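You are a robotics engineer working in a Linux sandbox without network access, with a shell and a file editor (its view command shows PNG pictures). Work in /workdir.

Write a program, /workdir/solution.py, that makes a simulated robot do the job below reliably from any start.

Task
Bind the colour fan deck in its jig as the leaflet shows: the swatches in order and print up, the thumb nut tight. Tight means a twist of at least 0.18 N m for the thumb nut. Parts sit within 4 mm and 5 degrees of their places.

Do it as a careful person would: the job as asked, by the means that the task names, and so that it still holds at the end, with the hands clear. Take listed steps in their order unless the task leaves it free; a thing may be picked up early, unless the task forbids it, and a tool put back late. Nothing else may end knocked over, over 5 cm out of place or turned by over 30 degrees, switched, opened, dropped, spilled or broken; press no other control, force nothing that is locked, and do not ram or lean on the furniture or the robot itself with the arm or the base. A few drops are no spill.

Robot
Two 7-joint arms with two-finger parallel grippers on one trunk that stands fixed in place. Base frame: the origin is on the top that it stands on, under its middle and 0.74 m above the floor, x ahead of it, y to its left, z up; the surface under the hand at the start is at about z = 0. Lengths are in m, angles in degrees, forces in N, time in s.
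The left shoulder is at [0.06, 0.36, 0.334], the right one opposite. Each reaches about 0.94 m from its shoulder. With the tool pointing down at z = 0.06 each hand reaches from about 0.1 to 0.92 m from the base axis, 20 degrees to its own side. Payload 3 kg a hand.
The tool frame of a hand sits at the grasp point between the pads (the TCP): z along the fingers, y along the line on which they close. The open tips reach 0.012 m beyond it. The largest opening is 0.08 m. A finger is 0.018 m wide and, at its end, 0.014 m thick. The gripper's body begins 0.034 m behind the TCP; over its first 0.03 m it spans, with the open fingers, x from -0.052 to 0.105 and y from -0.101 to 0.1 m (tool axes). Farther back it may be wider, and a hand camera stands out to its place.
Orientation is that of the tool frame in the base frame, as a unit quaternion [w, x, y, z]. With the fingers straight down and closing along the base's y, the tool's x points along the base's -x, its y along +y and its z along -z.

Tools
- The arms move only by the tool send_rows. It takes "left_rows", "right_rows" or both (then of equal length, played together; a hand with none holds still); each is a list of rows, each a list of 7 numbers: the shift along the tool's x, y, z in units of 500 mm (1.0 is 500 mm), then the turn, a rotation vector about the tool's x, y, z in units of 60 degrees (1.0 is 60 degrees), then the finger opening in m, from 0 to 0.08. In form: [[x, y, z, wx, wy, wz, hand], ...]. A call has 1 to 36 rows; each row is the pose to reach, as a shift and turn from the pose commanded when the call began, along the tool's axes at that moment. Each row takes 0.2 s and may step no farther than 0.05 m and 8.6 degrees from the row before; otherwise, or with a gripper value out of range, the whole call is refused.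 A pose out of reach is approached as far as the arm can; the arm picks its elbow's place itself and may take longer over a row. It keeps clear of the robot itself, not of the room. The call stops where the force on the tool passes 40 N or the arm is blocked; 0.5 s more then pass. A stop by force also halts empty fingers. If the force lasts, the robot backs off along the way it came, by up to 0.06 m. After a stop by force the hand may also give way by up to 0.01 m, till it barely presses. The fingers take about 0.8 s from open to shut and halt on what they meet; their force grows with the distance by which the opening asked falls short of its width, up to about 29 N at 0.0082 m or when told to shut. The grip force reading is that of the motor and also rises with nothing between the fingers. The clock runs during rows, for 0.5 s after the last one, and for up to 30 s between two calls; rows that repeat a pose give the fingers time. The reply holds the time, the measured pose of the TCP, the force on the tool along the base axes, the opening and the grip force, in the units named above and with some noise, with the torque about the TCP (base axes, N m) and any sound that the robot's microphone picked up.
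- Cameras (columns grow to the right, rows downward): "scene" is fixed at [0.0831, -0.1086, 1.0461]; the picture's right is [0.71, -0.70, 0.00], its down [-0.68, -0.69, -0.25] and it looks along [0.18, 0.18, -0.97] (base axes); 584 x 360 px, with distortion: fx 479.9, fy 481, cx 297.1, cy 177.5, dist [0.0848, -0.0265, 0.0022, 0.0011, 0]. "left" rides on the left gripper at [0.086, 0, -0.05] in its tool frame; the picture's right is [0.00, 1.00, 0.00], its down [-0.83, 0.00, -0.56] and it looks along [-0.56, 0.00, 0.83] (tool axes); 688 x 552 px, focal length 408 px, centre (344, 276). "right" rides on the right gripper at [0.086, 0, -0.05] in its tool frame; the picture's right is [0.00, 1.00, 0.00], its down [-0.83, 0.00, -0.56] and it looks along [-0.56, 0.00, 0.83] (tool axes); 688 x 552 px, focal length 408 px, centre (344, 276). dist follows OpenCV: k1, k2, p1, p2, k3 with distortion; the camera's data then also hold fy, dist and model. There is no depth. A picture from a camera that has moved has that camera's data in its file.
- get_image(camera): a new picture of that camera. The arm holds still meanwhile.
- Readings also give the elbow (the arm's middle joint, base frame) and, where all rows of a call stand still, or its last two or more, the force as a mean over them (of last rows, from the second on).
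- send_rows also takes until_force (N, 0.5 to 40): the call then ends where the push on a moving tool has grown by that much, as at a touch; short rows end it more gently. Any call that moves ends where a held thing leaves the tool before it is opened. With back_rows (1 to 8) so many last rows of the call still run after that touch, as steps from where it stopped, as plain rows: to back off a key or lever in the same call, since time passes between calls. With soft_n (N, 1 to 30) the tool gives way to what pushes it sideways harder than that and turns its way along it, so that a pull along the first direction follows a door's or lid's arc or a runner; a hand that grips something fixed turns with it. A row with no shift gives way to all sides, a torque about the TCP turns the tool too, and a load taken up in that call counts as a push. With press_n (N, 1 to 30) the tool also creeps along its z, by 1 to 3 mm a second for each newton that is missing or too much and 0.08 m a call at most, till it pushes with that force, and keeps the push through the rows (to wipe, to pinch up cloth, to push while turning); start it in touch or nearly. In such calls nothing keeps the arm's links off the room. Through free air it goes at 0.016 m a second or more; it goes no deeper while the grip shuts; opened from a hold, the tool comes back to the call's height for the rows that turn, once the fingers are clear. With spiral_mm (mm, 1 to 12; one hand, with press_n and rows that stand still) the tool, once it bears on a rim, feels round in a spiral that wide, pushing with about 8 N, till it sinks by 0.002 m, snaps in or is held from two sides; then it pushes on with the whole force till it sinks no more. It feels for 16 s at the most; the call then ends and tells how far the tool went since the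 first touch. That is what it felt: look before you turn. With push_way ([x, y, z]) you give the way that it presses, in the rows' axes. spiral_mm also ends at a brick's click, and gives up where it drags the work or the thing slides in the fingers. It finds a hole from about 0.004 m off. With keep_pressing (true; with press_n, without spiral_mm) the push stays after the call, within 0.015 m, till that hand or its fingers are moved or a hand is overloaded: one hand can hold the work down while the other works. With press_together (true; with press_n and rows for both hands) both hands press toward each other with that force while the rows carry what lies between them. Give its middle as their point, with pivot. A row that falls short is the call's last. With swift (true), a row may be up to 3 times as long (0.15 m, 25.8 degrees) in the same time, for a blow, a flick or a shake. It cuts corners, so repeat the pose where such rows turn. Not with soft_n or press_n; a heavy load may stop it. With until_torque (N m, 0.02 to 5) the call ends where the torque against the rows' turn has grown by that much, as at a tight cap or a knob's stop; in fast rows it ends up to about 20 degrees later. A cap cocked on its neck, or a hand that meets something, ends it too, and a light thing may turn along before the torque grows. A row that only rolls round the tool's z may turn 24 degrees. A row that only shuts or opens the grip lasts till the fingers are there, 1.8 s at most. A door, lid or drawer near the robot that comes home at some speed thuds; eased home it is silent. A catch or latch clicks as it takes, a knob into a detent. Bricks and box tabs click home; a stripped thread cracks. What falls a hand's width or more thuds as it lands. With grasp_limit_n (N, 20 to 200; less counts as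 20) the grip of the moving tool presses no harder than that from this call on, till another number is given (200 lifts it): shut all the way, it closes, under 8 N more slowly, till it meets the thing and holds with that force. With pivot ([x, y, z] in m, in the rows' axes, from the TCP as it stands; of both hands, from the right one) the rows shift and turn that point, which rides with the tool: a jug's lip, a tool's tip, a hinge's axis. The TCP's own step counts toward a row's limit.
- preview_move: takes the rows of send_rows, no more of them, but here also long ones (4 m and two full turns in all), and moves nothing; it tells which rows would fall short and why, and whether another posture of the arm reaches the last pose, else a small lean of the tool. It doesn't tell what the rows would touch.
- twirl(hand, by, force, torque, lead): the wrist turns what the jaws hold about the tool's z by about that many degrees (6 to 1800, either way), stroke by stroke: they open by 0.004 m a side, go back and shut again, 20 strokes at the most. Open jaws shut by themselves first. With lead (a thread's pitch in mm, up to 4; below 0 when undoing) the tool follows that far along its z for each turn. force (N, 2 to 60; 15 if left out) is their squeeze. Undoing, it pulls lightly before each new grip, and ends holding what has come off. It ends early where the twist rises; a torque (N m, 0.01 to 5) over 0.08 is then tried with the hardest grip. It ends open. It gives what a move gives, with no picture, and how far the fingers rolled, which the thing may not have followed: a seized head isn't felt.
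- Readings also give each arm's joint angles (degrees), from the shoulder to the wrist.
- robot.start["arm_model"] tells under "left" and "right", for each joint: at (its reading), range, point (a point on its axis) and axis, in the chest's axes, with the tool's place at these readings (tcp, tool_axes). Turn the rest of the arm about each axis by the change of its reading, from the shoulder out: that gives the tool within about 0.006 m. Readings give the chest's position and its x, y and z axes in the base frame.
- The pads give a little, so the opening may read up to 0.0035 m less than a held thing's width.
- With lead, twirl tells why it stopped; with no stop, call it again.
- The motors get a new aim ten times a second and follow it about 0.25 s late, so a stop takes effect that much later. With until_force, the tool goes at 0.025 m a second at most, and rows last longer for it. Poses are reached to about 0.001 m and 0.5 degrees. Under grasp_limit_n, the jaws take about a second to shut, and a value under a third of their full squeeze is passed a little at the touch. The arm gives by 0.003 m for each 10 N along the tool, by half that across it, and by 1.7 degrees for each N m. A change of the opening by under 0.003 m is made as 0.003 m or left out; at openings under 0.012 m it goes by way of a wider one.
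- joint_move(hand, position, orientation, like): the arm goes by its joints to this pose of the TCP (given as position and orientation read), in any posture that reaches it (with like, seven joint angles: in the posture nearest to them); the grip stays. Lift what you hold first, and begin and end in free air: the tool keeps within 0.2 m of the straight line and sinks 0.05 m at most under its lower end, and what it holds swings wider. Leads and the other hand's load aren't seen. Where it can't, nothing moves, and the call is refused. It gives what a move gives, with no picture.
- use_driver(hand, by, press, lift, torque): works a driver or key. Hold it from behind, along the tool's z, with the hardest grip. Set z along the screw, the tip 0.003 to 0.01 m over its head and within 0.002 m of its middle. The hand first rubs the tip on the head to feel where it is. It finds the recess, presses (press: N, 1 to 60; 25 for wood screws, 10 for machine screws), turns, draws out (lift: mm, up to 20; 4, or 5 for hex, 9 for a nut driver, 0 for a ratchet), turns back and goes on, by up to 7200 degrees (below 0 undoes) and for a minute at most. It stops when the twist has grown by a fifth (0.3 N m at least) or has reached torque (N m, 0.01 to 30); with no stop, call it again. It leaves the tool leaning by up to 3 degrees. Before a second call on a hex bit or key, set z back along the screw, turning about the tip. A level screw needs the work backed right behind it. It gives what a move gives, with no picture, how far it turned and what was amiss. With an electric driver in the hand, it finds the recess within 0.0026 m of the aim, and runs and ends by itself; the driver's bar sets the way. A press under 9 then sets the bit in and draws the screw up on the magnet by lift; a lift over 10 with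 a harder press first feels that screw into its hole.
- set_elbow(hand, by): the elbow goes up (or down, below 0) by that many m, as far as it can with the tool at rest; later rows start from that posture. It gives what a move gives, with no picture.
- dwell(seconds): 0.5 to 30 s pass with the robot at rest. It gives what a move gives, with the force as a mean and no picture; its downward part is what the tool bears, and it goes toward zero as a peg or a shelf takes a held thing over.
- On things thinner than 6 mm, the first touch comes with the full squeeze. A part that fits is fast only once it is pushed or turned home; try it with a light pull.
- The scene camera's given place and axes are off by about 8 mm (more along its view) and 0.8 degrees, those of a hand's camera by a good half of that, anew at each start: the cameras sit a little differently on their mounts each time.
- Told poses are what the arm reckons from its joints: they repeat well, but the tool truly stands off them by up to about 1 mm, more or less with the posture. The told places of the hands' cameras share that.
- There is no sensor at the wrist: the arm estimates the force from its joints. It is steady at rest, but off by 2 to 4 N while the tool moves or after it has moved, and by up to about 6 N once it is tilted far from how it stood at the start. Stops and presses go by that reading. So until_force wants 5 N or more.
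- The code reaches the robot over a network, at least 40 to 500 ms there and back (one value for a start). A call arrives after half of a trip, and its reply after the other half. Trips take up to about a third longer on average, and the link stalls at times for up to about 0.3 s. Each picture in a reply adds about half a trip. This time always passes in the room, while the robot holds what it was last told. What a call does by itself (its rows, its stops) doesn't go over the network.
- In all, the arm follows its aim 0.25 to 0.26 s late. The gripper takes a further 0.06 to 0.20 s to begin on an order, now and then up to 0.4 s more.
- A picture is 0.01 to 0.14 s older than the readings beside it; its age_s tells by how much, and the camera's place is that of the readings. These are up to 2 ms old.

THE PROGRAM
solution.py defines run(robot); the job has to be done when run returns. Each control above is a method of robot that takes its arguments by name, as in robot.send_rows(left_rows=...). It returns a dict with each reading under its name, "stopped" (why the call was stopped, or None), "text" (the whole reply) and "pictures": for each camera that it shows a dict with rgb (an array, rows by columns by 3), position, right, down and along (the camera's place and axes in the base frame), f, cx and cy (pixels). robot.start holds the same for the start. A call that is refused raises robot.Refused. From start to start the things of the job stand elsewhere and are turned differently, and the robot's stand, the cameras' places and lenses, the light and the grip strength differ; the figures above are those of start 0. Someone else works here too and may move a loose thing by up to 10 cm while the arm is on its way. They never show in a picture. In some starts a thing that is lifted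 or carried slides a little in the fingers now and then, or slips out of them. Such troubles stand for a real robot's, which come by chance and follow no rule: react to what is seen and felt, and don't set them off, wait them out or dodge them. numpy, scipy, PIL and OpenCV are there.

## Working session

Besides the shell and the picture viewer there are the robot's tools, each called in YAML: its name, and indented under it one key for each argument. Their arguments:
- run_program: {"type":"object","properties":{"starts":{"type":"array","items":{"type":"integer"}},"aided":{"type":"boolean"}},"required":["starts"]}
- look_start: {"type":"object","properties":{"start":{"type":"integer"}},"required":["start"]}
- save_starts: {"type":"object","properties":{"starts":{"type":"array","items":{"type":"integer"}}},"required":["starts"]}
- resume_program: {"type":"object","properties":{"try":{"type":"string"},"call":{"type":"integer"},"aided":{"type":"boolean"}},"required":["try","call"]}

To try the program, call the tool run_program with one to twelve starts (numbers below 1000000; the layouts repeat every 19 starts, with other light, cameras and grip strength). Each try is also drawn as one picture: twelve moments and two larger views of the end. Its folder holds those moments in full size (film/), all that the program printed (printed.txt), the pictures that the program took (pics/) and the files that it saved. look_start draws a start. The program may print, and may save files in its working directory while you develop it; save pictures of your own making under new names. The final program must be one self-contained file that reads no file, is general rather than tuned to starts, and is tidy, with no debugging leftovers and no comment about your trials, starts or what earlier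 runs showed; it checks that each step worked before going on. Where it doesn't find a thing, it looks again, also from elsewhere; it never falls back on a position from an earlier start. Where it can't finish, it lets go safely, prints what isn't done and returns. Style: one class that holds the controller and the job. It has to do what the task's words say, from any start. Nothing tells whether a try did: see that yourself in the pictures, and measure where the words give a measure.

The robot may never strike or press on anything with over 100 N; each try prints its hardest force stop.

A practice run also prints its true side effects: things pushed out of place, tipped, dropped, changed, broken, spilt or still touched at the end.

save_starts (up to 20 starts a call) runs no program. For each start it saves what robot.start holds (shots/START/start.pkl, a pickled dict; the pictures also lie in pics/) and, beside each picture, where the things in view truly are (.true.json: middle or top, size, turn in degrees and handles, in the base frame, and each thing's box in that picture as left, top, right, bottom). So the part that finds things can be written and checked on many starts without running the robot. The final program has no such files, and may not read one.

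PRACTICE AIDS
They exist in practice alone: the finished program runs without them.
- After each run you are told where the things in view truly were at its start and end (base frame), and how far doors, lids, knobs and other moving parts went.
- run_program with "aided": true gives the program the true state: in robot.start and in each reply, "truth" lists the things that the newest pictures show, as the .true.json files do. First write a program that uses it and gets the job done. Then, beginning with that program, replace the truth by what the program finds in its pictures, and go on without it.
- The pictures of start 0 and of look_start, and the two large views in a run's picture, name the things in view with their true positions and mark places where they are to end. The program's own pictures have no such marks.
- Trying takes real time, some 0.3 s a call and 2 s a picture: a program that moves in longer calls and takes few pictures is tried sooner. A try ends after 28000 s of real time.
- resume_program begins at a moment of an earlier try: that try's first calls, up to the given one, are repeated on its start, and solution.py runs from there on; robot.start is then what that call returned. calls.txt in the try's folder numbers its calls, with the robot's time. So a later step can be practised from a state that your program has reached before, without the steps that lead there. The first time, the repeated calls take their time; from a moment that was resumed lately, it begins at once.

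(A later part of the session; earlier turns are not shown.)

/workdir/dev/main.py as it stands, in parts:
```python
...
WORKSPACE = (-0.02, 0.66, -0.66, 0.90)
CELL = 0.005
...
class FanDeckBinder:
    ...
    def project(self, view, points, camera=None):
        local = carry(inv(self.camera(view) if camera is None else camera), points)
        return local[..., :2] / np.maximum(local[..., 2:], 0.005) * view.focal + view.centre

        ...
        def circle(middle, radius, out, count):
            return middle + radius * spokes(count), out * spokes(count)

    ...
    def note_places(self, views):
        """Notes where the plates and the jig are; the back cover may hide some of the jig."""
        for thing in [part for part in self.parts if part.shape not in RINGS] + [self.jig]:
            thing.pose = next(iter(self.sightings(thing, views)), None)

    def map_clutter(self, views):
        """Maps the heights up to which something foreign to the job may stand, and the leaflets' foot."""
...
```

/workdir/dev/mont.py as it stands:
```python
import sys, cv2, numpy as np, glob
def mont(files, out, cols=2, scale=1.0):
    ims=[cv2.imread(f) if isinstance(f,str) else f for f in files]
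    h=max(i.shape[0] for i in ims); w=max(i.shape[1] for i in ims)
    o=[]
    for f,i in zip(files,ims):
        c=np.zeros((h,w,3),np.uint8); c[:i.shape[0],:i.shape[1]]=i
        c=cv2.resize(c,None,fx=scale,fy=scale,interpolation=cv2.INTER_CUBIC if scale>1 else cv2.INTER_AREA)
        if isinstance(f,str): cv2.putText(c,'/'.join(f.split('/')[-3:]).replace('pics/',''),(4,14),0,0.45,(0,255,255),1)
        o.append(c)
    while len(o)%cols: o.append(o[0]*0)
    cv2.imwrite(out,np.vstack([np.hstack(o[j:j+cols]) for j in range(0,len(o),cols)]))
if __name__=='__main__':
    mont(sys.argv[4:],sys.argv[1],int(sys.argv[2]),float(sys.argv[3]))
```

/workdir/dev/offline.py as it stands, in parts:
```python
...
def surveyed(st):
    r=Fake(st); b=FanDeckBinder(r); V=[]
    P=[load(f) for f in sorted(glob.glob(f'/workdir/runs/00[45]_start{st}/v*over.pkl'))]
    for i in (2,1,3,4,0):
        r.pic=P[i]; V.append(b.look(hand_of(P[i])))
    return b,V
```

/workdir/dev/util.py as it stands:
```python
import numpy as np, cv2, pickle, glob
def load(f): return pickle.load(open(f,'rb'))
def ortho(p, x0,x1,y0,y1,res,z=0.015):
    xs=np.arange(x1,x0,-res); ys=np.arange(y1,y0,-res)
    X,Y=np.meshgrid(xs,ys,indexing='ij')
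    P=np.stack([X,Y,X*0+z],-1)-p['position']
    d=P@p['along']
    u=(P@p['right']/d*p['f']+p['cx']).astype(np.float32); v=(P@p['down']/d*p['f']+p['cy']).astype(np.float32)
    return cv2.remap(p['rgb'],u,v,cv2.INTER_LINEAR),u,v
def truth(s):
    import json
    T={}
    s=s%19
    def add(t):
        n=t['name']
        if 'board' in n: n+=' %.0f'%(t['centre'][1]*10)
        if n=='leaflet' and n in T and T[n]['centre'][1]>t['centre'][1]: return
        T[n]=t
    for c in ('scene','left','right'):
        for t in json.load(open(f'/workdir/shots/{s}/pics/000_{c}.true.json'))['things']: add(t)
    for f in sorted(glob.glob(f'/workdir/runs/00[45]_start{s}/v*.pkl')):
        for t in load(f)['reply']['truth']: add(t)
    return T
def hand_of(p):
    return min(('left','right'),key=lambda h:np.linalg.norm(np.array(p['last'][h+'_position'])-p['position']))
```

```bash
cd /workdir/dev; sed -n 900,1400p main.py
```

```text
        pose, share = self.fit(part, start, views, LOOSE, (16, 8, 4, 3))
        for roll, pitch in ((12, 0), (-12, 0), (0, 12), (0, -12)):
            if share < 0.85:
                tilted = start @ frame((MIDDLE, 0, 0), 0, pitch, roll) @ frame((-MIDDLE, 0, 0))
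                pose, share = best_of([(pose, share), self.fit(part, tilted, views, LOOSE, (24, 12, 6, 3))])
        return self.right_way_round(part, pose, views) if share > 0.5 else None

    def inspect(self, part, guess):
        """Looks closely from two sides at where the part is thought to be. Returns whether it is there."""
        point = carry(guess, (0 if part.shape in RINGS else MIDDLE, 0, 0))
        point[2] = min(point[2], 0.03)
        views = self.views_of(point, 0.23, [((yaw, 0.6 * yaw), (-5, -15)) for yaw in (-70, 70, 180, -180, 0)], 2)
        pose = self.measure(part, guess, views)
        if pose is not None:
            part.pose, part.view = pose, views[-1]
        return pose is not None

    def search(self, part):
        """Finds a part anew: where it was, around there, then all over the table."""
        def looks():
            if part.pose is not None:
                with suppress(OutOfReach):
                    yield self.views_of(self.middle(part) * (1, 1, 0), 0.38, [((0, -40, 40), (-34, -20))], 1)
            yield self.survey(0.03)
            yield self.survey(-0.04)

        for views in looks():
            if any(self.inspect(part, guess) for guess in self.sightings(part, views)[:3]):
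                return
        part.pose = None
        raise Setback(f"the {part.name} is nowhere to be seen")

    # -------------------------------------------------------------- choosing a grasp

    def seat(self, part, hand=None):
        """Where the part belongs, as that hand has seen the jig."""
        top = JIG_BED_TOP + sum(THICKNESS[shape] for _, shape, _ in PARTS[:self.rank(part) + 1])
        return self.jig_seen_by.get(hand, self.jig.pose) @ frame((*self.post, top))

    @staticmethod
    def rank(part):
        return [name for name, _, _ in PARTS].index(part.name)

    @staticmethod
    def on_ribs(part):
        return part.shape == "strip" and tilt_of(part.pose) < 2 and abs(part.pose[2, 3] - SWATCH_TOP) < 0.0025

    def on_post(self, part):
        x, y, z = (inv(self.jig.pose) @ part.pose)[:3, 3]
        return (part.shape != "cover" and norm((x, y) - self.post) < 0.005
                and z - THICKNESS[part.shape] < POST_TOP - 0.001)

    def in_place(self, part, hand=None):
        """Whether the part's measured pose is the one it should end in."""
        off = inv(self.seat(part, hand)) @ part.pose
        turned = 0 if part.shape in RINGS else abs(yaw_of(off))
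        return norm(off[:2, 3]) < 0.003 and abs(off[2, 3]) < 0.0038 and max(tilt_of(off), turned) < 3.5

    @staticmethod
    def over(pose, grasp):
        """The tool pose that holds a part at carrying height over the given pose."""
        return raised(pose @ grasp, CARRY_HEIGHT - pose[2, 3] + FAR_END * max(-pose[2, 0], 0))

    def grasps(self, part):
        """Ways to take the part: tool pose in its frame, cost, and whether it can be fitted so."""
        def height(lean, below):
            tip = FINGERTIP * np.cos(np.radians(lean)) + 0.007 * abs(np.sin(np.radians(lean)))
            return tip - THICKNESS[part.shape] - below

        if part.shape == "cover":
            return [(downward((0, 0, POST_LENGTH - 0.007), yaw, lean),
                     abs(lean) / 15 + 0.3 * abs(np.sin(np.radians(yaw))), True)
                    for yaw in range(0, 360, 30) for lean in (0, -20, -40)]
        if part.shape in RINGS:
            return [(downward((0, 0, height(lean, -0.0015)), yaw, lean), abs(lean) / 12, lean == 0)
                    for yaw in range(0, 360, 15) for lean in (0, -18, -32)]
        on_ribs = self.on_ribs(part)
        return [(downward((along, 0, height(lean, 0.003 if on_ribs else -0.0006)), yaw, lean),
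                 abs(lean) / (12 if on_ribs else 6) + abs(along - 0.042) / 0.02, yaw == 0 and lean > -30)
                for yaw in (0, 180) for along in (0.024, 0.033, 0.042, 0.052, 0.062, 0.074)
                for lean in (0, -10, -20, -35, 10)]

    def heights(self, points, part):
        """How high the known things other than this part stand at these places."""
        cells = np.int32(((points[:, :2] - WORKSPACE[::2]) / CELL).round())
        heights = [self.clutter[tuple(np.clip(cells, 0, np.subtract(self.clutter.shape, 1)).T)]]
        x, y, _ = carry(inv(self.jig.pose), points).T
        heights += [JIG_BASE_TOP * within(x, y, JIG_BOX), JIG_BED_TOP * within(x, y, JIG_BED)]
        heights += [top * (np.hypot(x - a, y - b) < 0.008) for a, b, top in JIG_PINS]
        for thing in self.parts:
            if thing is part or thing.pose is None:
                continue
            x, y, _ = carry(inv(frame(thing.pose[:3, 3], yaw_of(thing.pose))), points).T
            top = thing.pose[2, 3] + x * thing.pose[2, 0]
            if thing.shape in RINGS:
                heights.append(top * (np.hypot(x, y) < RINGS[thing.shape][1] + 0.002))
            else:
                heights.append(top * within(x, y, PLATE))
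            if thing.shape == "cover":
                heights.append((top + POST_LENGTH) * (np.hypot(x, y) < 0.009))
        return np.max(heights, 0)

    def crowding(self, part, tool):
        """A cost for how far the open hand in this pose reaches into the things around."""
        body = np.r_[patch((-0.018, 0.018, -0.1, 0.1), -0.034, 5, 21), patch((-0.052, 0.04, -0.1, 0.1), -0.045, 9, 21),
                     patch((0.07, 0.105, -0.018, 0.018), -0.036, 5, 5)]
        half = (GRIP_WIDTH[part.shape] + SPARE_OPENING[part.shape]) / 2
        finger = np.r_[patch((-0.008, 0.008, half, half + 0.013), FINGERTIP, 4, 4),
                       patch((-0.01, 0.01, half, half + 0.024), -0.015, 4, 5)]
        cost = 0.0
        for points, room, scale in ((body, 0.005, 0.1), (np.r_[finger, finger * (1, -1, 1)], -0.001, 0.004)):
            points = carry(tool, points)
            cost += np.sqrt(np.maximum(self.heights(points, part) + room - points[:, 2], 0).sum() / scale)
        return cost

    def roughness(self, part, tool):
        """A cost for edges in the picture where the fingertips are to come down."""
        if part.shape == "cover" or part.view is None:
            return 0.0
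        half, cost = GRIP_WIDTH[part.shape] / 2, 0.0
        for side in (-1, 1):
            points = carry(tool, patch((-0.012, 0.012, side * (half + 0.005), side * (half + 0.022)), FINGERTIP, 13, 9))
            points[:, 2] = max(self.middle(part)[2] - THICKNESS[part.shape], BOARD_TOP)
            pixels = self.project(part.view, points).reshape(13, 9, 2)
            light = np.log(self.sample(part.view.rgb, pixels) + 10)
            steps = np.hypot(*np.gradient(light, axis=(0, 1))).max(2)
            steps *= ndimage.minimum_filter(self.sample(part.view.clear, pixels), 3) > 0.99
            cost += np.maximum(steps - 0.05, 0).mean() / 0.008
        return cost

    def free_slots(self, part):
        """Poses in which the part can lie where a strip has been taken off a board."""
        slots = [slot for slot in self.slots
                 if self.heights(carry(slot, patch(PLATE, 0, 12, 5)), part).max() < BOARD_TOP]
        if part.shape in RINGS:
            return [frame((*carry(slot, (MIDDLE, 0, 0))[:2], BOARD_TOP + THICKNESS[part.shape])) for slot in slots]
        return slots + [slot @ frame((2 * MIDDLE, 0, 0), 180) for slot in slots]

    def choose_grasp(self, part, refused):
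        """The best hand and grasp, and a place to set the part down first where it needs a new grasp."""
        grasps, costs, direct = (np.array(column) for column in zip(*self.grasps(part)))
        costs = costs + [self.crowding(part, part.pose @ grasp) + self.roughness(part, part.pose @ grasp)
                         for grasp in grasps]

        def effort(hand, pose, which):
            result = np.full(len(grasps), np.inf)
            if which.any():
                result[which] = self.postures(hand, pose @ grasps[which],
                                              [self.over(pose, grasp) for grasp in grasps[which]])[1]
            return result

        def setting(hand, pose, which):
            result = effort(hand, pose, which)
            if part.shape in RINGS:
                leans = grasps[:, 2, 2].round(3)
                result = np.array([result[leans == lean].min() for lean in leans])
            return result

        taking, fitting, options = {}, {}, []
        for hand in HANDS:
            taking[hand] = costs + effort(hand, part.pose, np.isfinite(costs))
            for failed_hand, failed in refused:
                alike = [gap(part.pose @ grasp, failed) for grasp in grasps]
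                taking[hand] += [3 * (failed_hand == hand and off < 0.012 and turn < 17) for off, turn in alike]
            fitting[hand] = setting(hand, self.seat(part), direct)
            options.append((taking[hand] + fitting[hand] + 0.3 * (self.tool(hand)[2, 3] > 0.5), hand, None))
        if min(option[0].min() for option in options) > 6 and part.shape != "cover":
            for slot in self.free_slots(part):
                cramped = np.array([self.crowding(part, slot @ grasp) for grasp in grasps])
                onward = min((effort(hand, slot, direct) + fitting[hand] + cramped).min() for hand in HANDS)
                if onward < 5:
                    options += [(taking[hand] + setting(hand, slot, np.isfinite(taking[hand])) + onward + 5, hand, slot)
                                for hand in HANDS]
        total, hand, slot = min(options, key=lambda option: option[0].min())
        if not np.isfinite(total.min()):
            raise OutOfReach(f"no arm reaches the {part.name}")
        return hand, grasps[total.argmin()], slot

    # ---------------------------------------------------------------------- handling

    def grip(self, hand, part, grasp):
        """Comes down on the part, watching it on the way, and shuts the fingers on it."""
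        self.opening[hand] = GRIP_WIDTH[part.shape] + SPARE_OPENING[part.shape]
        self.move(hand, self.aim[hand], rest=2)
        spread = (5, 5, 2, 0.5, 0.5, 0.01) if part.shape in RINGS else (5, 5, 3, 1.5, 1.5, 3)
        views, on_ribs = [], self.on_ribs(part)
        for clearance in (0.03 if part.shape == "cover" else 0.02, 0.0, None):
            views.append(self.look(hand))
            pose, share = self.fit(part, part.pose, views[-1:], spread, (20, 10, 5, 3))
            if len(views) > 1:
                together, agreeing = self.fit(part, part.pose, views, spread, (10, 5, 3))
                pose = together if agreeing > 0.8 * share else pose
            if share < 0.5 or gap(pose, part.pose)[0] > 0.015 or (on_ribs and pose[2, 3] < RIB_TOP):
                raise Setback(f"the {part.name} is no longer where it was")
            part.pose = pose
            if clearance is None:
                break
            if not clearance:
                self.settle(hand, part.pose @ grasp @ frame((0, 0, -0.024 if part.shape == "cover" else -0.015)))
            goal = part.pose @ grasp @ frame((0, 0, -clearance))
            if not self.move(hand, goal, 0.005, until_force=8):
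                if gap(goal, self.tool(hand))[0] > 0.004:
                    raise Setback(f"something is in the way beside the {part.name}")
                self.move(hand, raised(self.aim[hand], 0.0005))
        if gap(part.pose @ grasp, views[-1].tool)[0] > 0.005:
            raise Setback(f"the {part.name} has shifted under the hand")
        part.in_hand, part.grasp = inv(views[-1].tool) @ part.pose, grasp
        self.set_fingers(hand, 0.0)
        self.held[hand] = part
        self.check_hold(hand)

    def lift(self, hand):
        """Lifts the held part to carrying height; one that hangs on the post is levelled first."""
        part = self.held[hand]
        lying = frame(part.pose[:3, 3], yaw_of(part.pose))
        if self.on_post(part):
            self.move(hand, lying @ inv(part.in_hand), 0.003)
        elif self.on_ribs(part) and all(gap(lying, slot)[0] > 0.02 for slot in self.slots):
            self.slots.append(lying)
        part.taken_from = part.pose
        self.move(hand, raised(self.aim[hand], 0.02), 0.005, rest=0)
        self.move(hand, self.over(part.pose, inv(part.in_hand)), 0.02, rest=0)

    def remeasure_in_hand(self, hand, view):
        """Updates how the held part sits between the fingers."""
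        part = self.held[hand]
        spread = (2, 1, 0.5, 1, 2, 0.01) if part.shape in RINGS else (2, 1, 1.5, 1, 4, 3)
        results = []
        for pitch, reach in [(0, 12)] + [(pitch, 50) for pitch in (0, 12, -12, 24, -24, 40, -40)]:
            guess = view.tool @ frame(pitch=pitch) @ part.in_hand
            pose, share = self.fit(part, guess, [view], spread, np.geomspace(reach, 3, 4).round(), view.tool)
            results.append((pose, share - abs(pitch) / 200))
            if share > 0.85:
                break
        pose, share = best_of(results)
        if share > 0.4:
            part.pose, part.in_hand = pose, inv(view.tool) @ pose
        return share > 0.4

    @staticmethod
    def pivoted(part):
        """Whether the part has tilted between the fingers by more than the wrist can make up for."""
        return tilt_of(part.grasp @ part.in_hand) > 13

    def remeasure_jig(self, views):
        """Updates where this hand finds the jig: each arm reckons its own place a little differently."""
        hand = views[0].hand
        guess = self.jig_seen_by.get(hand, self.jig.pose)
        pose, share = best_of(self.fit(self.jig, frame((*guess[:2, 3], 0), yaw_of(guess)), views, FIXED, reaches)
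                              for reaches in ((6, 3), (16, 8, 4, 3)))
        if share > 0.55:
            self.jig.pose = self.jig_seen_by[hand] = pose
        return share > 0.55

    def bring_over(self, hand, place):
        """Carries the held part over a place. Returns the place, turned as suits the arm for a ring."""
        part = self.held[hand]
        grasp = inv(part.in_hand)
        places = [place @ frame(yaw=yaw) for yaw in (range(0, 360, 20) if part.shape in RINGS else (0,))]
        tools = [option @ grasp for option in places]
        # With the camera on the robot's side, the jig's label is in view.
        penalties = np.array([1 + tool[0, 0] for tool in tools])
        pick = self.go_above(hand, tools, [self.over(option, grasp) for option in places], penalties)
        self.move(hand, self.aim[hand])
        return places[pick]

    def set_down(self, hand, place):
        """Lays the held part down on a free place."""
        part = self.held[hand]
        place = self.bring_over(hand, place)
        self.remeasure_in_hand(hand, self.look(hand))
        tool = place @ inv(part.in_hand)
        if self.pivoted(part):
            # Such a part is levelled by what it is laid on.
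            tool = place @ part.grasp
        if self.move(hand, raised(tool, 0.004), 0.004, until_force=14):
            self.move(hand, raised(tool, -0.001), 0.001, until_force=6)
        self.let_go(hand)
        self.rise(hand)
        part.view = None

    def put_aside(self, hand):
        """Frees the hand: lays the held part where it was or on a board, or else right below."""
        part = self.held[hand]
        places = [part.taken_from] + self.free_slots(part)[:2]
        for place in places:
            if self.held[hand] and norm((place - self.seat(part))[:2, 3]) > 0.02:
                with suppress(Setback):
                    self.set_down(hand, place)
        if self.held[hand]:
            with suppress(Setback):
                self.move(hand, raised(self.aim[hand], min(0.13 - self.aim[hand][2, 3], 0)), until_force=10)
                self.move(hand, raised(self.aim[hand], -self.aim[hand][2, 3]), 0.004, until_force=6)
                self.let_go(hand)

    def line_up(self, hand, height, aside):
        """Holds the part with its underside at that height over its place; returns the tool's seated pose."""
        part, view = self.held[hand], self.look(hand)
        if not self.remeasure_in_hand(hand, view) or self.pivoted(part):
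            raise Setback(f"the {part.name} sits askew in the fingers")
        self.remeasure_jig([view])
        seat = self.seat(part, hand)
        if part.shape in RINGS:
            seat = frame(seat[:3, 3], yaw_of(part.pose))
        seated = frame(carry(frame(yaw=yaw_of(view.tool)), aside)) @ seat @ inv(part.in_hand)
        self.settle(hand, raised(seated, height + THICKNESS[part.shape] - seat[2, 3]))
        return seated

    def lower(self, hand):
        """Takes the held part down over the post and between the pins, as far as it goes unturned."""
        part = self.held[hand]
        stack = self.seat(part)[2, 3] - THICKNESS[part.shape]
        height = (JIG_PINS[-1][2] if part.shape == "cover" else POST_TOP) + 0.003
        self.line_up(hand, height + 0.003, np.zeros(3))
        for aside in PROBES:
            seated = self.line_up(hand, height, np.r_[aside, 0] / 1000)
            start = self.aim[hand]
            # The fingertips stop just short of the stack, the nut where the thread begins.
            tips = carry(seated, [(x, 0, FINGERTIP) for x in (-0.007, 0.007)])[:, 2].min()
            end = raised(seated, POST_TOP - THREAD_LEAD_IN - stack if part.shape == "nut"
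                         else max(stack + 0.0008 - tips, 0.0))
            entered = self.move(hand, raised(start, max(-0.009, end[2, 3] - start[2, 3])), 0.001, 0,
                                until_force=10 if part.shape in RINGS else 6)
            if entered:
                self.move(hand, end, 0.003, until_force=9)
            self.remeasure_in_hand(hand, self.look(hand))
            short = part.pose[2, 3] - self.seat(part)[2, 3] - (end - seated)[2, 3]
            if short < 0.0025 and tilt_of(part.pose) < 6:
                return
            if entered and self.on_post(part):
                height = part.pose[2, 3] - THICKNESS[part.shape] + 0.003
            self.move(hand, raised(seated, height + 0.003 - stack), 0.003, rest=2)
        raise Setback(f"the {part.name} does not go down to its place")

    def twirl(self, hand, degrees, torque):
        """Turns the nut on, stroke by stroke. Returns whether its twist rose to that torque."""
        self.held[hand] = None
        self.reading = self.robot.twirl(hand=hand, by=degrees, force=20, torque=torque, lead=THREAD_PITCH)
        self.aim[hand], self.opening[hand] = self.tool(hand), self.reading[hand + "_opening"]
        return "rose to the torque" in (self.reading["stopped"] or "")

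    def tighten(self, hand):
        """Runs the nut down the thread until it bears on the collar and withstands the proof torque."""
        nut = self.held[hand]
        self.move(hand, raised(self.aim[hand], -0.002), 0.001, until_force=6)
        for _ in range(10):
            left = (nut.pose - self.seat(nut))[2, 3] * 1000
            self.twirl(hand, int(np.clip(360 * left / THREAD_PITCH, 240, 1080)), NUT_TORQUE)
            view = self.look(hand)
            nut.pose = self.fit(nut, view.tool @ nut.in_hand, [view], (1, 1, 3, 0.3, 0.3, 0.01), (20, 10, 5, 3))[0]
            self.settle(hand, downward(nut.pose[:3, 3] + (0, 0, 0.0005), yaw_of(self.aim[hand]) + 180))
            if (nut.pose - self.seat(nut))[2, 3] < 0.002 and self.twirl(hand, 30, PROOF_TORQUE):
                self.twirl(hand, 40, NUT_TORQUE)
                return
        raise Setback("the thumb nut does not get tight")

    def confirm(self, hand, part):
        """Draws the hand back and looks whether the part lies in its place."""
        self.move(hand, raised(self.aim[hand], 0.135 - self.aim[hand][2, 3]), 0.02, rest=2)
        views = [self.look(hand)]
        if part.shape == "cover":
            views.append(self.look_at(hand, self.jig.pose[:3, 3], 0.21, (0, -20, 20), (-15,)))
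        part.pose, part.done = self.seat(part, hand), True
        self.remeasure_jig(views)
        spread = (1, 1, 3, 0.3, 0.3, 0.01) if part.shape in RINGS else (1.5, 1.5, 0.3, 0.5, 0.3, 3)
        part.pose, share = self.fit(part, self.seat(part, hand), views, spread, (8, 4, 3))
        part.done = share > 0.4 and self.in_place(part, hand)
        if not part.done:
            raise Setback(f"the {part.name} does not lie in its place")

    # ---------------------------------------------------------------------- the job

    def prepare(self):
        """Finds the jig and the parts, and calibrates the cameras."""
        views = []
        for shift in (0.0, 0.04, -0.04):
            views += self.survey(shift)
            self.note_places(views)
            if self.jig.pose is not None:
                break
        else:
            raise Setback("the jig is nowhere to be seen")
        for hand in HANDS:
            self.calibrate(hand)
        self.note_places(views)
        self.map_clutter(views)
        for part in self.parts:
            if part.shape in RINGS:
                part.pose = next(iter(self.sightings(part, views)), None)
        for yaws in ((0, -20, 20), (-70, -45), (70, 45)):
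            with suppress(OutOfReach):
                if self.remeasure_jig(self.views_of(self.jig.pose[:3, 3], 0.22, [(yaws, (-15, -25))], 1)):
                    return

    def fetch(self, part, failed):
        """Takes the part and fits it, or lays it down where it can be taken better."""
        for _ in range(8):
            hand, grasp, slot = self.choose_grasp(part, failed)
            failed.append((hand, part.pose @ grasp))
            with suppress(OutOfReach):
                self.go_above(hand, [part.pose @ grasp], [self.over(part.pose, grasp)])
                break
        else:
            raise OutOfReach(f"no arm gets at the {part.name}")
        self.grip(hand, part, grasp)
        if part.shape != "nut" or not self.on_post(part):
            self.lift(hand)
            if slot is not None:
                self.set_down(hand, slot)
                return
            self.bring_over(hand, self.seat(part, hand))
            self.lower(hand)
        if part.shape == "nut":
            self.tighten(hand)
        else:
            self.let_go(hand)
        self.confirm(hand, part)

    def install(self, part):
        """Brings one part to its place, finding it anew after each setback."""
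        failed, lost = [], part.pose is None
        for attempt in range(10):
            try:
                needs_close_look = attempt or part.shape != "strip"
                if lost or (needs_close_look and not self.inspect(part, part.pose)):
                    self.search(part)
                part.done, lost = part.shape != "nut" and self.in_place(part), False
                if not part.done:
                    self.fetch(part, failed)
            except Setback as setback:
                if part.pose is None:
                    raise
                print(f"Trying again: {setback}.")
                self.free_hands()
                lost = True
            if part.done:
                return
        raise Setback(f"the {part.name} could not be fitted")

    def free_hands(self):
        for hand in HANDS:
            if self.held[hand]:
                self.put_aside(hand)
            elif self.opening[hand] == 0:
                self.set_fingers(hand, min(self.reading[hand + "_opening"] + 0.012, 0.08))
            self.rise(hand)

    def run(self):
        try:
            self.prepare()
            for part in self.parts:
                if not part.done:
                    self.install(part)
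                if part.shape == "cover":
                    self.post = (self.post + (inv(self.jig.pose) @ part.pose)[:2, 3]) / 2
            print("The fan deck is bound.")
        except (Setback, self.robot.Refused) as trouble:
            print(f"Stopped: {trouble}. Not done:", ", ".join(part.name for part in self.parts if not part.done))
        self.free_hands()
        for hand in HANDS:
            with suppress(Setback):
                self.park(hand)


def run(robot):
    FanDeckBinder(robot).run()
```

```bash
cd /workdir/dev; cat offline.py t_grasp.py hooks.py build.py; cat l.sh v.sh
```

```text
import sys; sys.path.insert(0,'/workdir/dev')
from util import *
import main; from main import *
TT=pickle.load(open('/workdir/dev/truth.pkl','rb'))
class Fake:
    def __init__(s,st): s.start=load(f'/workdir/shots/{st}/start.pkl')
    def get_image(s,camera): return {'pictures':{camera:s.pic}}
def surveyed(st):
    r=Fake(st); b=FanDeckBinder(r); V=[]
    P=[load(f) for f in sorted(glob.glob(f'/workdir/runs/00[45]_start{st}/v*over.pkl'))]
    for i in (2,1,3,4,0):
        r.pic=P[i]; V.append(b.look(hand_of(P[i])))
    return b,V
from replay import *
from offline import *
import time
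for st in map(int,sys.argv[1:]):
    b,V=surveyed(st); b.note_places(V); b.map_clutter(V); T=TT[st]; out=[]
    for p in b.parts[-2:]:
        if p.name in T: p.pose=frame(np.r_[T[p.name]['centre'][:2],T[p.name]['foot_top_z'][1]])
    for p in b.parts:
        if p.pose is None: continue
        t=time.time()
        try:
            h,g,slot=b.choose_grasp(p,[])
            q,c=b.postures(h,[p.pose@g],[b.over(p.pose,g)]); ql=b.solve(h,(p.pose@g)[None],q,20)[0]
            cl=b.clearances(h,ql)[0]; q2,c2=b.postures(h,[b.seat(p)@g],[b.over(b.seat(p),g)])
            if c[0]>1.5 or slot is not None or cl[2]<0 or (c2[0]>1.5 and p.shape not in RINGS): out.append('%s:%s %s c%.1f/%.1f room%d ahead%d crowd%.1f %s'%(p.name[:5],h[0],P(g),c[0],c2[0],cl[0]*1000,cl[2]*1000,b.crowding(p,p.pose@g),'SLOT' if slot is not None else ''))
        except Setback as e: out.append(str(e).upper())
        if b.on_ribs(p): b.slots.append(p.pose)
        p.pose=b.seat(p); p.done=True
    print(st,'\n   '.join(out))


# ======================= development hooks (never in the final file) =======================
import pickle as _pk, time as _time, traceback as _tb, base64 as _b64, zlib as _zl
np.set_printoptions(suppress=True, linewidth=200)
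_T = {}


def _log(*a):
    with open("log.txt", "a") as f:
        print(*a, file=f)


def _p(pose):
    e = Rotation.from_matrix(pose[:3, :3]).as_euler("ZYX", degrees=True)
    return "[%.1f %.1f %.1f | %.1f %.1f %.1f]" % (*(pose[:3, 3] * 1000), *e)


class _Proxy:
    def __init__(s, robot):
        s.r, s.n, s.start, s.Refused, s.clock = robot, 0, robot.start, robot.Refused, 0

    def __getattr__(s, name):
        def call(**kw):
            s.n += 1
            try:
                out = getattr(s.r, name)(**kw)
            except s.Refused as e:
                s.n -= 1
                _log("   #%d %s REFUSED %s %s" % (s.n, name, e, {k: np.round(v, 3).tolist() for k, v in kw.items() if k in ("position", "like")}))
                raise
            for t in out.get("truth") or []:
                _T[t["name"]] = t
            s.clock = out.get("clock", s.clock)
            hand = kw.get("hand") or ("left" if "left_rows" in kw else "right")
            if name == "preview_move":
                if "fall short" in out["text"]:
                    _log("   #%d preview %s" % (s.n, out["text"][:300]))
            elif name != "get_image":
                extra = {k: v for k, v in kw.items() if not k.endswith("rows") and k not in ("hand", "position", "orientation", "like")}
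                _log("   #%d %.0fs %s %s %s at %s F %s op %.4f g %.0f %s %s" % (
                    s.n, s.clock, name[:5], hand[0], extra or "", (np.array(out[hand + "_position"]) * 1000).round(1), out[hand + "_force"],
                    out[hand + "_opening"], out[hand + "_grip_force"], ("STOP " + out["stopped"][:110]) if out["stopped"] else "",
                    [l for l in out["text"].split("\n") if "sound" in l or "heard" in l] or ""))
                if name == "joint_move":
                    d = np.array(out[hand + "_joint angles"]) - kw["like"]
                    if abs(d).max() > 6:
                        _log("      POSTURE differs", d.round(), np.round(kw["like"]))
                if name == "twirl" or "spiral_mm" in kw or "press_n" in kw or "until_torque" in kw:
                    _log("      TEXT", " / ".join(l for l in out["text"].split("\n") if not l.startswith(("left_", "right_", "chest", "clock")))[:700], out[hand + "_wrist_torque"])
            return out
        return call


def _wrap(name, after=None, before=None):
    old = getattr(FanDeckBinder, name)

    def new(self, *a, **k):
        if before:
            before(self, *a, **k)
        try:
            out = old(self, *a, **k)
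        except Setback as e:
            if not getattr(e, "logged", 0):
                e.logged = 1
                _log("SETBACK in", name, e)
            raise
        if after:
            after(self, out, *a, **k)
        return out
    setattr(FanDeckBinder, name, new)


def _state(self):
    st = {k: v for k, v in self.__dict__.items() if k != "robot"}
    for p in self.parts:
        if p.done:
            p.view = None
    return _zl.compress(_pk.dumps(st), 1)


def _light(self):
    keep = [(p, p.view) for p in self.parts]
    for p in self.parts:
        p.view = None
    clutter, self.clutter = self.clutter, None
    out = _state(self)
    self.clutter = clutter
    for p, v in keep:
        p.view = v
    return out


def _looked(self, view, hand):
    view.n = self.robot.n
    cv2.imwrite("v%04d.png" % view.n, np.uint8(np.clip(view.rgb / self.gain[hand], 0, 255).round())[..., ::-1])
    _pk.dump(({k: (np.packbits(v > 0) if k == "clear" else v) for k, v in view.__dict__.items() if k != "rgb"}, _light(self), dict(_T)), open("v%04d.pkl" % view.n, "wb"))
    _log("   #%d look %s" % (view.n, hand))


def _fitted(self, out, thing, guess, views, spread, *a):
    pose, share = out
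    true = ""
    if thing.name in _T:
        t = _T[thing.name]
        mid = carry(pose, (MIDDLE if thing.shape in ("strip", "cover") else 0, 0, -THICKNESS[thing.shape] / 2))
        true = "vs truth %s" % ((mid - t["centre"]) * 1000).round(1)
    _log("  fit %s v%s %s share %.2f moved %.1f mm %.1f deg %s" % (thing.name, [v.n for v in views], _p(pose), share, gap(pose, guess)[0] * 1000, gap(pose, guess)[1], true))


def _mark(self, part):
    _log("== install", part.name, "call", self.robot.n, "clock", self.robot.clock, "real %.0f cpu %.0f" % (_time.time() - _T0, _time.process_time()))
    open("state%04d.bin" % self.robot.n, "wb").write(_state(self))


def _step(name):
    def before(self, *a, **k):
        _log(" -", name, *[getattr(x, "name", x) for x in a if isinstance(x, (str, SimpleNamespace)) and not hasattr(x, "rgb")], "call", self.robot.n)
        if name in ("screw_on",):
            open("state%04d.bin" % self.robot.n, "wb").write(_state(self))
    return before


_wrap("look", _looked)
_wrap("fit", _fitted)
_wrap("install", None, _mark)
_wrap("choose_grasp", lambda s, o, *a: _log("  grasp", o[0], _p(o[1]), "slot", None if o[2] is None else _p(o[2])))
_wrap("calibrate", lambda s, o, h: _log("  calibrated", h, _p(s.mount_error[h])))
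_wrap("remeasure_in_hand", lambda s, o, h, *a: _log("  in hand", _p(s.held[h].in_hand)))
for _n in _STEPS:
    if hasattr(FanDeckBinder, _n):
        _wrap(_n, None, _step(_n))


def run(robot):
    global _T0
    _T0 = _time.time()
    proxy = _Proxy(robot)
    try:
        if _RESUME:
            b = FanDeckBinder.__new__(FanDeckBinder)
            b.__dict__.update(_pk.loads(_zl.decompress(_b64.b64decode(_RESUME))))
            b.robot = proxy
            if not hasattr(b, "frontier"):
                b.frontier = np.full(312, 0.5)
            proxy.n = _CALL
            _resumed(b)
        else:
            FanDeckBinder(proxy).run()
    except BaseException:
        _log(_tb.format_exc())
        print("CRASH", _tb.format_exc()[-300:])
    _log("END calls", proxy.n, "clock", proxy.clock, "real %.0f cpu %.0f" % (_time.time() - _T0, _time.process_time()))
#!/usr/bin/env python3
"""build.py [run call [extra.py]] : solution.py = main.py + hooks (+ resumed state)"""
import sys, base64
a=sys.argv[1:]
src=open('/workdir/dev/main.py').read()
head='\n\n_STEPS = "survey inspect search grip lift bring_over set_down lower tighten confirm give_up check_deck put_aside turn_over".split()\n'
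if len(a)>=2:
    head+='_RESUME = %r\n_CALL = %d\n'%(base64.b64encode(open(f'/workdir/runs/{a[0]}/state{int(a[1]):04d}.bin','rb').read()).decode(),int(a[1]))
    head+='def _resumed(b):\n    FanDeckBinder.prepare = lambda s: None\n    b.run()\n'
else: head+='_RESUME = None\n'
out=src+head+open('/workdir/dev/hooks.py').read()
if len(a) in (1,3): out+='\n'+open(a[-1]).read()
open('/workdir/solution.py','w').write(out)
compile(out,'solution.py','exec')
#!/bin/bash
# l.sh run from to : log between call numbers, shortened
awk -v a=$2 -v b=$3 '/^   #/{n=substr($1,2)+0} n>=a && n<=b' /workdir/runs/$1/log.txt | grep -v -E "^ - park|look (left|right)$" | sed -E "s/'until_force': /uf/; s/send_ //; s/ +/ /g; s/STOP stopped in row/STOP/; s/the force on the tool changed.*/FORCE/; s/ swatch//; s/vs truth/T/" | cut -c1-${4:-170}
#!/bin/bash
# v.sh run cols scale n1 n2 ... : montage of logged views
d=/workdir/runs/$1; c=$2; s=$3; shift 3; f=""
for n in "$@"; do f="$f $d/v$(printf %04d $n).png"; done
python3 /workdir/dev/mont.py /tmp/a.png $c $s $f
```

```bash
cd /workdir/dev; time python3 t_grasp.py 17 1 4 10 14; python3 - <<'E'
import pickle,numpy as np
TT=pickle.load(open('/workdir/dev/truth.pkl','rb'))
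for st in range(19):
    T=TT[st]
    print(st,{k[:9]:np.round(T[k]['centre'][:2],2).tolist() for k in T if k in('thumb nut','spacer collar','back cover') or 'leaf' in k or 'sign' in k})
E
```

```text
17 NO ARM REACHES THE THUMB NUT
1 blue :l [74.0 0.0 6.7 | 180.0 -20.0 180.0] c2.9/0.2 room0 ahead154 crowd2.3 
   thumb:r [0.0 0.0 0.5 | -0.0 0.0 180.0] c2.0/4.1 room195 ahead-14 crowd18.3 
4 thumb:r [0.0 0.0 0.5 | -105.0 0.0 180.0] c2.5/0.0 room205 ahead-22 crowd29.3 
10 back :l [0.0 0.0 50.0 | 180.0 -40.0 180.0] c5.5/0.3 room-8 ahead252 crowd25.0 
   thumb:r [0.0 0.0 2.4 | -0.0 -32.0 180.0] c4.3/2.7 room218 ahead-17 crowd19.9 SLOT
14 thumb:l [0.0 0.0 0.5 | 105.0 0.0 180.0] c1.4/0.0 room212 ahead-5 crowd18.1 
0 {'back cove': [0.39, 0.04], 'spacer co': [0.33, 0.31], 'thumb nut': [0.46, -0.28], 'leaflet': [0.64, -0.01], 'sign arch': [0.48, -0.47]}
1 {'back cove': [0.13, -0.1], 'thumb nut': [0.48, -0.4], 'leaflet': [0.57, -0.12], 'sign arch': [0.43, -0.57], 'spacer co': [0.11, -0.02]}
2 {'back cove': [0.23, 0.34], 'spacer co': [0.22, 0.4], 'sign arch': [0.48, -0.07], 'leaflet': [0.62, 0.36], 'thumb nut': [0.06, 0.15]}
3 {'back cove': [0.41, -0.19], 'spacer co': [0.47, -0.04], 'thumb nut': [0.45, -0.39], 'leaflet': [0.62, -0.1], 'sign arch': [0.48, -0.57]}
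4 {'back cove': [0.3, 0.04], 'spacer co': [0.45, 0.34], 'thumb nut': [0.54, -0.27], 'leaflet': [0.62, -0.01], 'sign arch': [0.48, -0.47]}
5 {'back cove': [0.2, -0.15], 'spacer co': [0.5, 0.0], 'thumb nut': [0.42, -0.03], 'leaflet': [0.63, -0.2], 'sign arch': [0.48, -0.57]}
6 {'back cove': [0.24, -0.08], 'spacer co': [0.51, 0.0], 'thumb nut': [0.14, -0.22], 'leaflet': [0.64, 0.02], 'sign arch': [0.48, -0.42]}
7 {'back cove': [0.46, -0.12], 'spacer co': [0.44, 0.05], 'leaflet': [0.64, -0.05], 'sign arch': [0.48, -0.52], 'thumb nut': [0.16, -0.26]}
8 {'back cove': [0.37, 0.02], 'thumb nut': [0.14, 0.16], 'leaflet': [0.59, 0.07], 'sign arch': [0.43, -0.37], 'spacer co': [0.05, 0.21]}
9 {'back cove': [0.18, -0.24], 'spacer co': [0.2, 0.11], 'thumb nut': [0.35, -0.19], 'leaflet': [0.64, -0.13], 'sign arch': [0.48, -0.57]}
10 {'back cove': [0.19, -0.24], 'spacer co': [0.45, -0.15], 'thumb nut': [0.56, -0.41], 'leaflet': [0.59, -0.12], 'sign arch': [0.48, -0.57]}
11 {'spacer co': [0.55, 0.23], 'thumb nut': [0.45, -0.1], 'leaflet': [0.62, -0.08], 'back cove': [0.14, -0.05], 'sign arch': [0.48, -0.52]}
12 {'back cove': [0.21, -0.12], 'spacer co': [0.13, -0.12], 'thumb nut': [0.4, -0.34], 'leaflet': [0.6, -0.07], 'sign arch': [0.48, -0.52]}
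13 {'spacer co': [0.28, 0.04], 'thumb nut': [0.5, 0.0], 'leaflet': [0.64, -0.09], 'sign arch': [0.48, -0.47], 'back cove': [0.17, 0.02]}
14 {'back cove': [0.12, 0.12], 'spacer co': [0.4, 0.02], 'thumb nut': [0.48, -0.03], 'leaflet': [0.64, 0.01], 'sign arch': [0.48, -0.47]}
15 {'back cove': [0.36, 0.12], 'spacer co': [0.47, 0.32], 'thumb nut': [0.42, -0.26], 'leaflet': [0.63, 0.12], 'sign arch': [0.48, -0.42]}
16 {'back cove': [0.26, -0.24], 'spacer co': [0.48, -0.14], 'thumb nut': [0.4, -0.4], 'leaflet': [0.64, -0.12], 'sign arch': [0.48, -0.57]}
17 {'back cove': [0.37, -0.06], 'spacer co': [0.2, -0.13], 'thumb nut': [0.58, -0.43], 'leaflet': [0.62, -0.13], 'sign arch': [0.48, -0.57]}
18 {'back cove': [0.16, -0.07], 'spacer co': [0.43, 0.11], 'thumb nut': [0.43, -0.08], 'leaflet': [0.59, 0.01], 'sign arch': [0.43, -0.47]}
real	1m56.360s
user	1m55.840s
sys	0m0.707s
```

```bash
cd /workdir/dev; cat > t_clut.py <<'E'
from replay import *
from offline import *
ims=[]
for st in map(int,sys.argv[1:]):
    b,V=surveyed(st); b.note_places(V); b.map_clutter(V); T=TT[st]
    c=np.uint8(np.clip(b.clutter/0.12,0,1)*255); im=cv2.cvtColor(c,cv2.COLOR_GRAY2BGR)
    for j,f in enumerate(b.frontier): im[min(int((f-WORKSPACE[0])/CELL),im.shape[0]-1),j]=(0,0,255)
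    for n in ('thumb nut','spacer collar','back cover'):
        p=T[n]['centre']; cv2.circle(im,(int((p[1]-WORKSPACE[2])/CELL),int((p[0]-WORKSPACE[0])/CELL)),2,(0,255,0),-1)
    im=cv2.resize(im[::-1,::-1],None,fx=2.2,fy=2.2,interpolation=cv2.INTER_NEAREST)
    nut=np.array(T['thumb nut']['centre'])
    v=min(V,key=lambda v: norm(b.project(v,nut)-v.centre))
    pic=cv2.resize(np.uint8(np.clip(v.rgb,0,255))[...,::-1],(int(688*im.shape[0]/552),im.shape[0]))
    ims.append(np.hstack([im,pic]))
cv2.imwrite('/tmp/a.png',np.vstack(ims))
E
python3 t_clut.py 17 1 4 14
```

```text
(no output)
```

View /tmp/a.png

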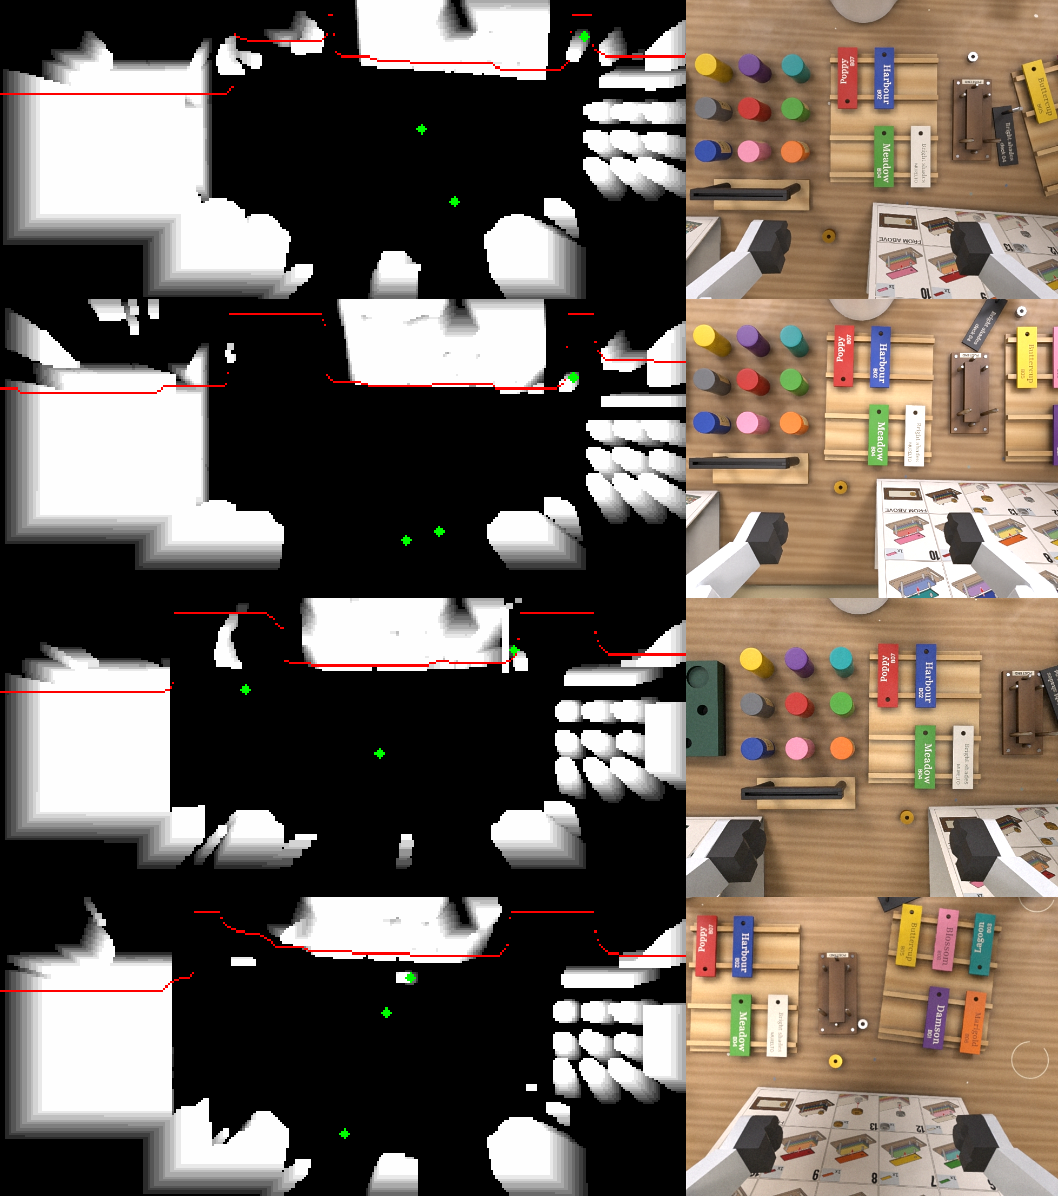

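```bash
cd /workdir/dev; python3 - <<'E'
import pickle,numpy as np
TT=pickle.load(open('/workdir/dev/truth.pkl','rb'))
for st in (17,10,4,1):
    T=TT[st]
    for k in T:
        if 'swatch' not in k and 'cover' not in k and 'collar' not in k: print(st,k,{a:(np.round(b,3).tolist() if not isinstance(b,(str,dict)) else b) for a,b in T[k].items() if a in('centre','size','turn','foot_top_z','yaw')})
E
python3 - <<'E'
import cv2
a=cv2.imread('/workdir/shots/17/pics/000_scene.png'); b=cv2.imread('/workdir/shots/10/pics/000_scene.png')
import numpy as np
cv2.imwrite('/tmp/a.png',np.hstack([a,b]))
E
ls /workdir/runs | tail -30
```

```text
17 thumb nut {'centre': [0.579, -0.427, 0.007], 'size': [0.027, 0.027, 0.013], 'yaw': -144.0, 'foot_top_z': [0.0, 0.013]}
17 leaflet {'centre': [0.62, -0.133, 0.133], 'size': [0.42, 0.193, 0.265], 'yaw': -94.0, 'foot_top_z': [0.0, 0.265]}
17 ribbed drying board -3 {'centre': [0.333, -0.315, 0.007], 'size': [0.224, 0.27, 0.014], 'yaw': -90.0, 'foot_top_z': [0.0, 0.014]}
17 orange tester pot {'centre': [0.404, -0.491, 0.026], 'size': [0.041, 0.041, 0.052], 'yaw': -120.0, 'foot_top_z': [0.0, 0.052]}
17 sign arch {'centre': [0.479, -0.57, 0.048], 'size': [0.17, 0.019, 0.08], 'yaw': -90.0, 'foot_top_z': [0.008, 0.088]}
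17 ribbed drying board 1 {'centre': [0.334, 0.097, 0.007], 'size': [0.224, 0.27, 0.014], 'yaw': -74.0, 'foot_top_z': [0.0, 0.014]}
17 red tester pot {'centre': [0.322, -0.573, 0.026], 'size': [0.041, 0.041, 0.052], 'yaw': -65.0, 'foot_top_z': [0.0, 0.052]}
17 pink tester pot {'centre': [0.404, -0.573, 0.026], 'size': [0.041, 0.041, 0.052], 'yaw': -60.0, 'foot_top_z': [0.0, 0.052]}
17 green tester pot {'centre': [0.322, -0.491, 0.026], 'size': [0.041, 0.041, 0.052], 'yaw': -105.0, 'foot_top_z': [0.0, 0.052]}
10 thumb nut {'centre': [0.556, -0.407, 0.007], 'size': [0.027, 0.027, 0.013], 'yaw': 77.0, 'foot_top_z': [0.0, 0.013]}
10 leaflet {'centre': [0.59, -0.125, 0.133], 'size': [0.42, 0.193, 0.265], 'yaw': -87.0, 'foot_top_z': [0.0, 0.265]}
10 ribbed drying board -3 {'centre': [0.317, -0.323, 0.007], 'size': [0.224, 0.27, 0.014], 'yaw': -92.0, 'foot_top_z': [0.0, 0.014]}
10 orange tester pot {'centre': [0.404, -0.491, 0.026], 'size': [0.041, 0.041, 0.052], 'yaw': -120.0, 'foot_top_z': [0.0, 0.052]}
10 sign arch {'centre': [0.479, -0.57, 0.048], 'size': [0.17, 0.019, 0.08], 'yaw': -90.0, 'foot_top_z': [0.008, 0.088]}
10 ribbed drying board 1 {'centre': [0.289, 0.104, 0.007], 'size': [0.224, 0.27, 0.014], 'yaw': -65.0, 'foot_top_z': [0.0, 0.014]}
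10 red tester pot {'centre': [0.322, -0.573, 0.026], 'size': [0.041, 0.041, 0.052], 'yaw': -65.0, 'foot_top_z': [0.0, 0.052]}
10 pink tester pot {'centre': [0.404, -0.573, 0.026], 'size': [0.041, 0.041, 0.052], 'yaw': -60.0, 'foot_top_z': [0.0, 0.052]}
10 grey tester pot {'centre': [0.322, -0.655, 0.026], 'size': [0.041, 0.041, 0.052], 'yaw': -110.0, 'foot_top_z': [0.0, 0.052]}
4 thumb nut {'centre': [0.544, -0.266, 0.007], 'size': [0.027, 0.027, 0.013], 'yaw': -44.0, 'foot_top_z': [0.0, 0.013]}
4 leaflet {'centre': [0.618, -0.009, 0.133], 'size': [0.42, 0.193, 0.265], 'yaw': -89.0, 'foot_top_z': [0.0, 0.265]}
4 ribbed drying board 2 {'centre': [0.295, 0.161, 0.007], 'size': [0.224, 0.27, 0.014], 'yaw': -90.0, 'foot_top_z': [0.0, 0.014]}
4 ribbed drying board -2 {'centre': [0.343, -0.229, 0.007], 'size': [0.224, 0.27, 0.014], 'yaw': -91.0, 'foot_top_z': [0.0, 0.014]}
4 sign arch {'centre': [0.479, -0.47, 0.048], 'size': [0.17, 0.019, 0.08], 'yaw': -90.0, 'foot_top_z': [0.008, 0.088]}
4 orange tester pot {'centre': [0.404, -0.391, 0.026], 'size': [0.041, 0.041, 0.052], 'yaw': -120.0, 'foot_top_z': [0.0, 0.052]}
4 green tester pot {'centre': [0.322, -0.391, 0.026], 'size': [0.041, 0.041, 0.052], 'yaw': -105.0, 'foot_top_z': [0.0, 0.052]}
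4 pink tester pot {'centre': [0.404, -0.473, 0.026], 'size': [0.041, 0.041, 0.052], 'yaw': -60.0, 'foot_top_z': [0.0, 0.052]}
4 blue tester pot {'centre': [0.404, -0.555, 0.026], 'size': [0.041, 0.041, 0.052], 'yaw': -125.0, 'foot_top_z': [0.0, 0.052]}
4 red tester pot {'centre': [0.322, -0.473, 0.026], 'size': [0.041, 0.041, 0.052], 'yaw': -65.0, 'foot_top_z': [0.0, 0.052]}
1 thumb nut {'centre': [0.483, -0.401, 0.007], 'size': [0.027, 0.027, 0.013], 'yaw': 16.0, 'foot_top_z': [0.0, 0.013]}
1 leaflet {'centre': [0.566, -0.118, 0.133], 'size': [0.42, 0.193, 0.265], 'yaw': -91.0, 'foot_top_z': [0.0, 0.265]}
1 ribbed drying board -3 {'centre': [0.294, -0.321, 0.007], 'size': [0.224, 0.27, 0.014], 'yaw': -91.0, 'foot_top_z': [0.0, 0.014]}
1 ribbed drying board 1 {'centre': [0.293, 0.058, 0.007], 'size': [0.224, 0.27, 0.014], 'yaw': -90.0, 'foot_top_z': [0.0, 0.014]}
1 orange tester pot {'centre': [0.354, -0.491, 0.026], 'size': [0.041, 0.041, 0.052], 'yaw': -120.0, 'foot_top_z': [0.0, 0.052]}
1 sign arch {'centre': [0.429, -0.57, 0.048], 'size': [0.17, 0.019, 0.08], 'yaw': -90.0, 'foot_top_z': [0.008, 0.088]}
1 green tester pot {'centre': [0.272, -0.491, 0.026], 'size': [0.041, 0.041, 0.052], 'yaw': -105.0, 'foot_top_z': [0.0, 0.052]}
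1 arch holder {'centre': [0.445, -0.57, 0.011], 'size': [0.2, 0.064, 0.021], 'yaw': -90.0, 'foot_top_z': [0.0, 0.021]}
005_start11
005_start12
005_start13
005_start14
005_start15
005_start16
005_start17
005_start18
006_start0
007_start0
008_start0
009_start0
010_start0
010_start19
011_start0
012_start0
013_start0
013_start4
014_start0
015_start0
016_start0
017_start1
017_start2
017_start3
017_start4
018_start0
019_start4
020_start4
021_start4
022_start0
```

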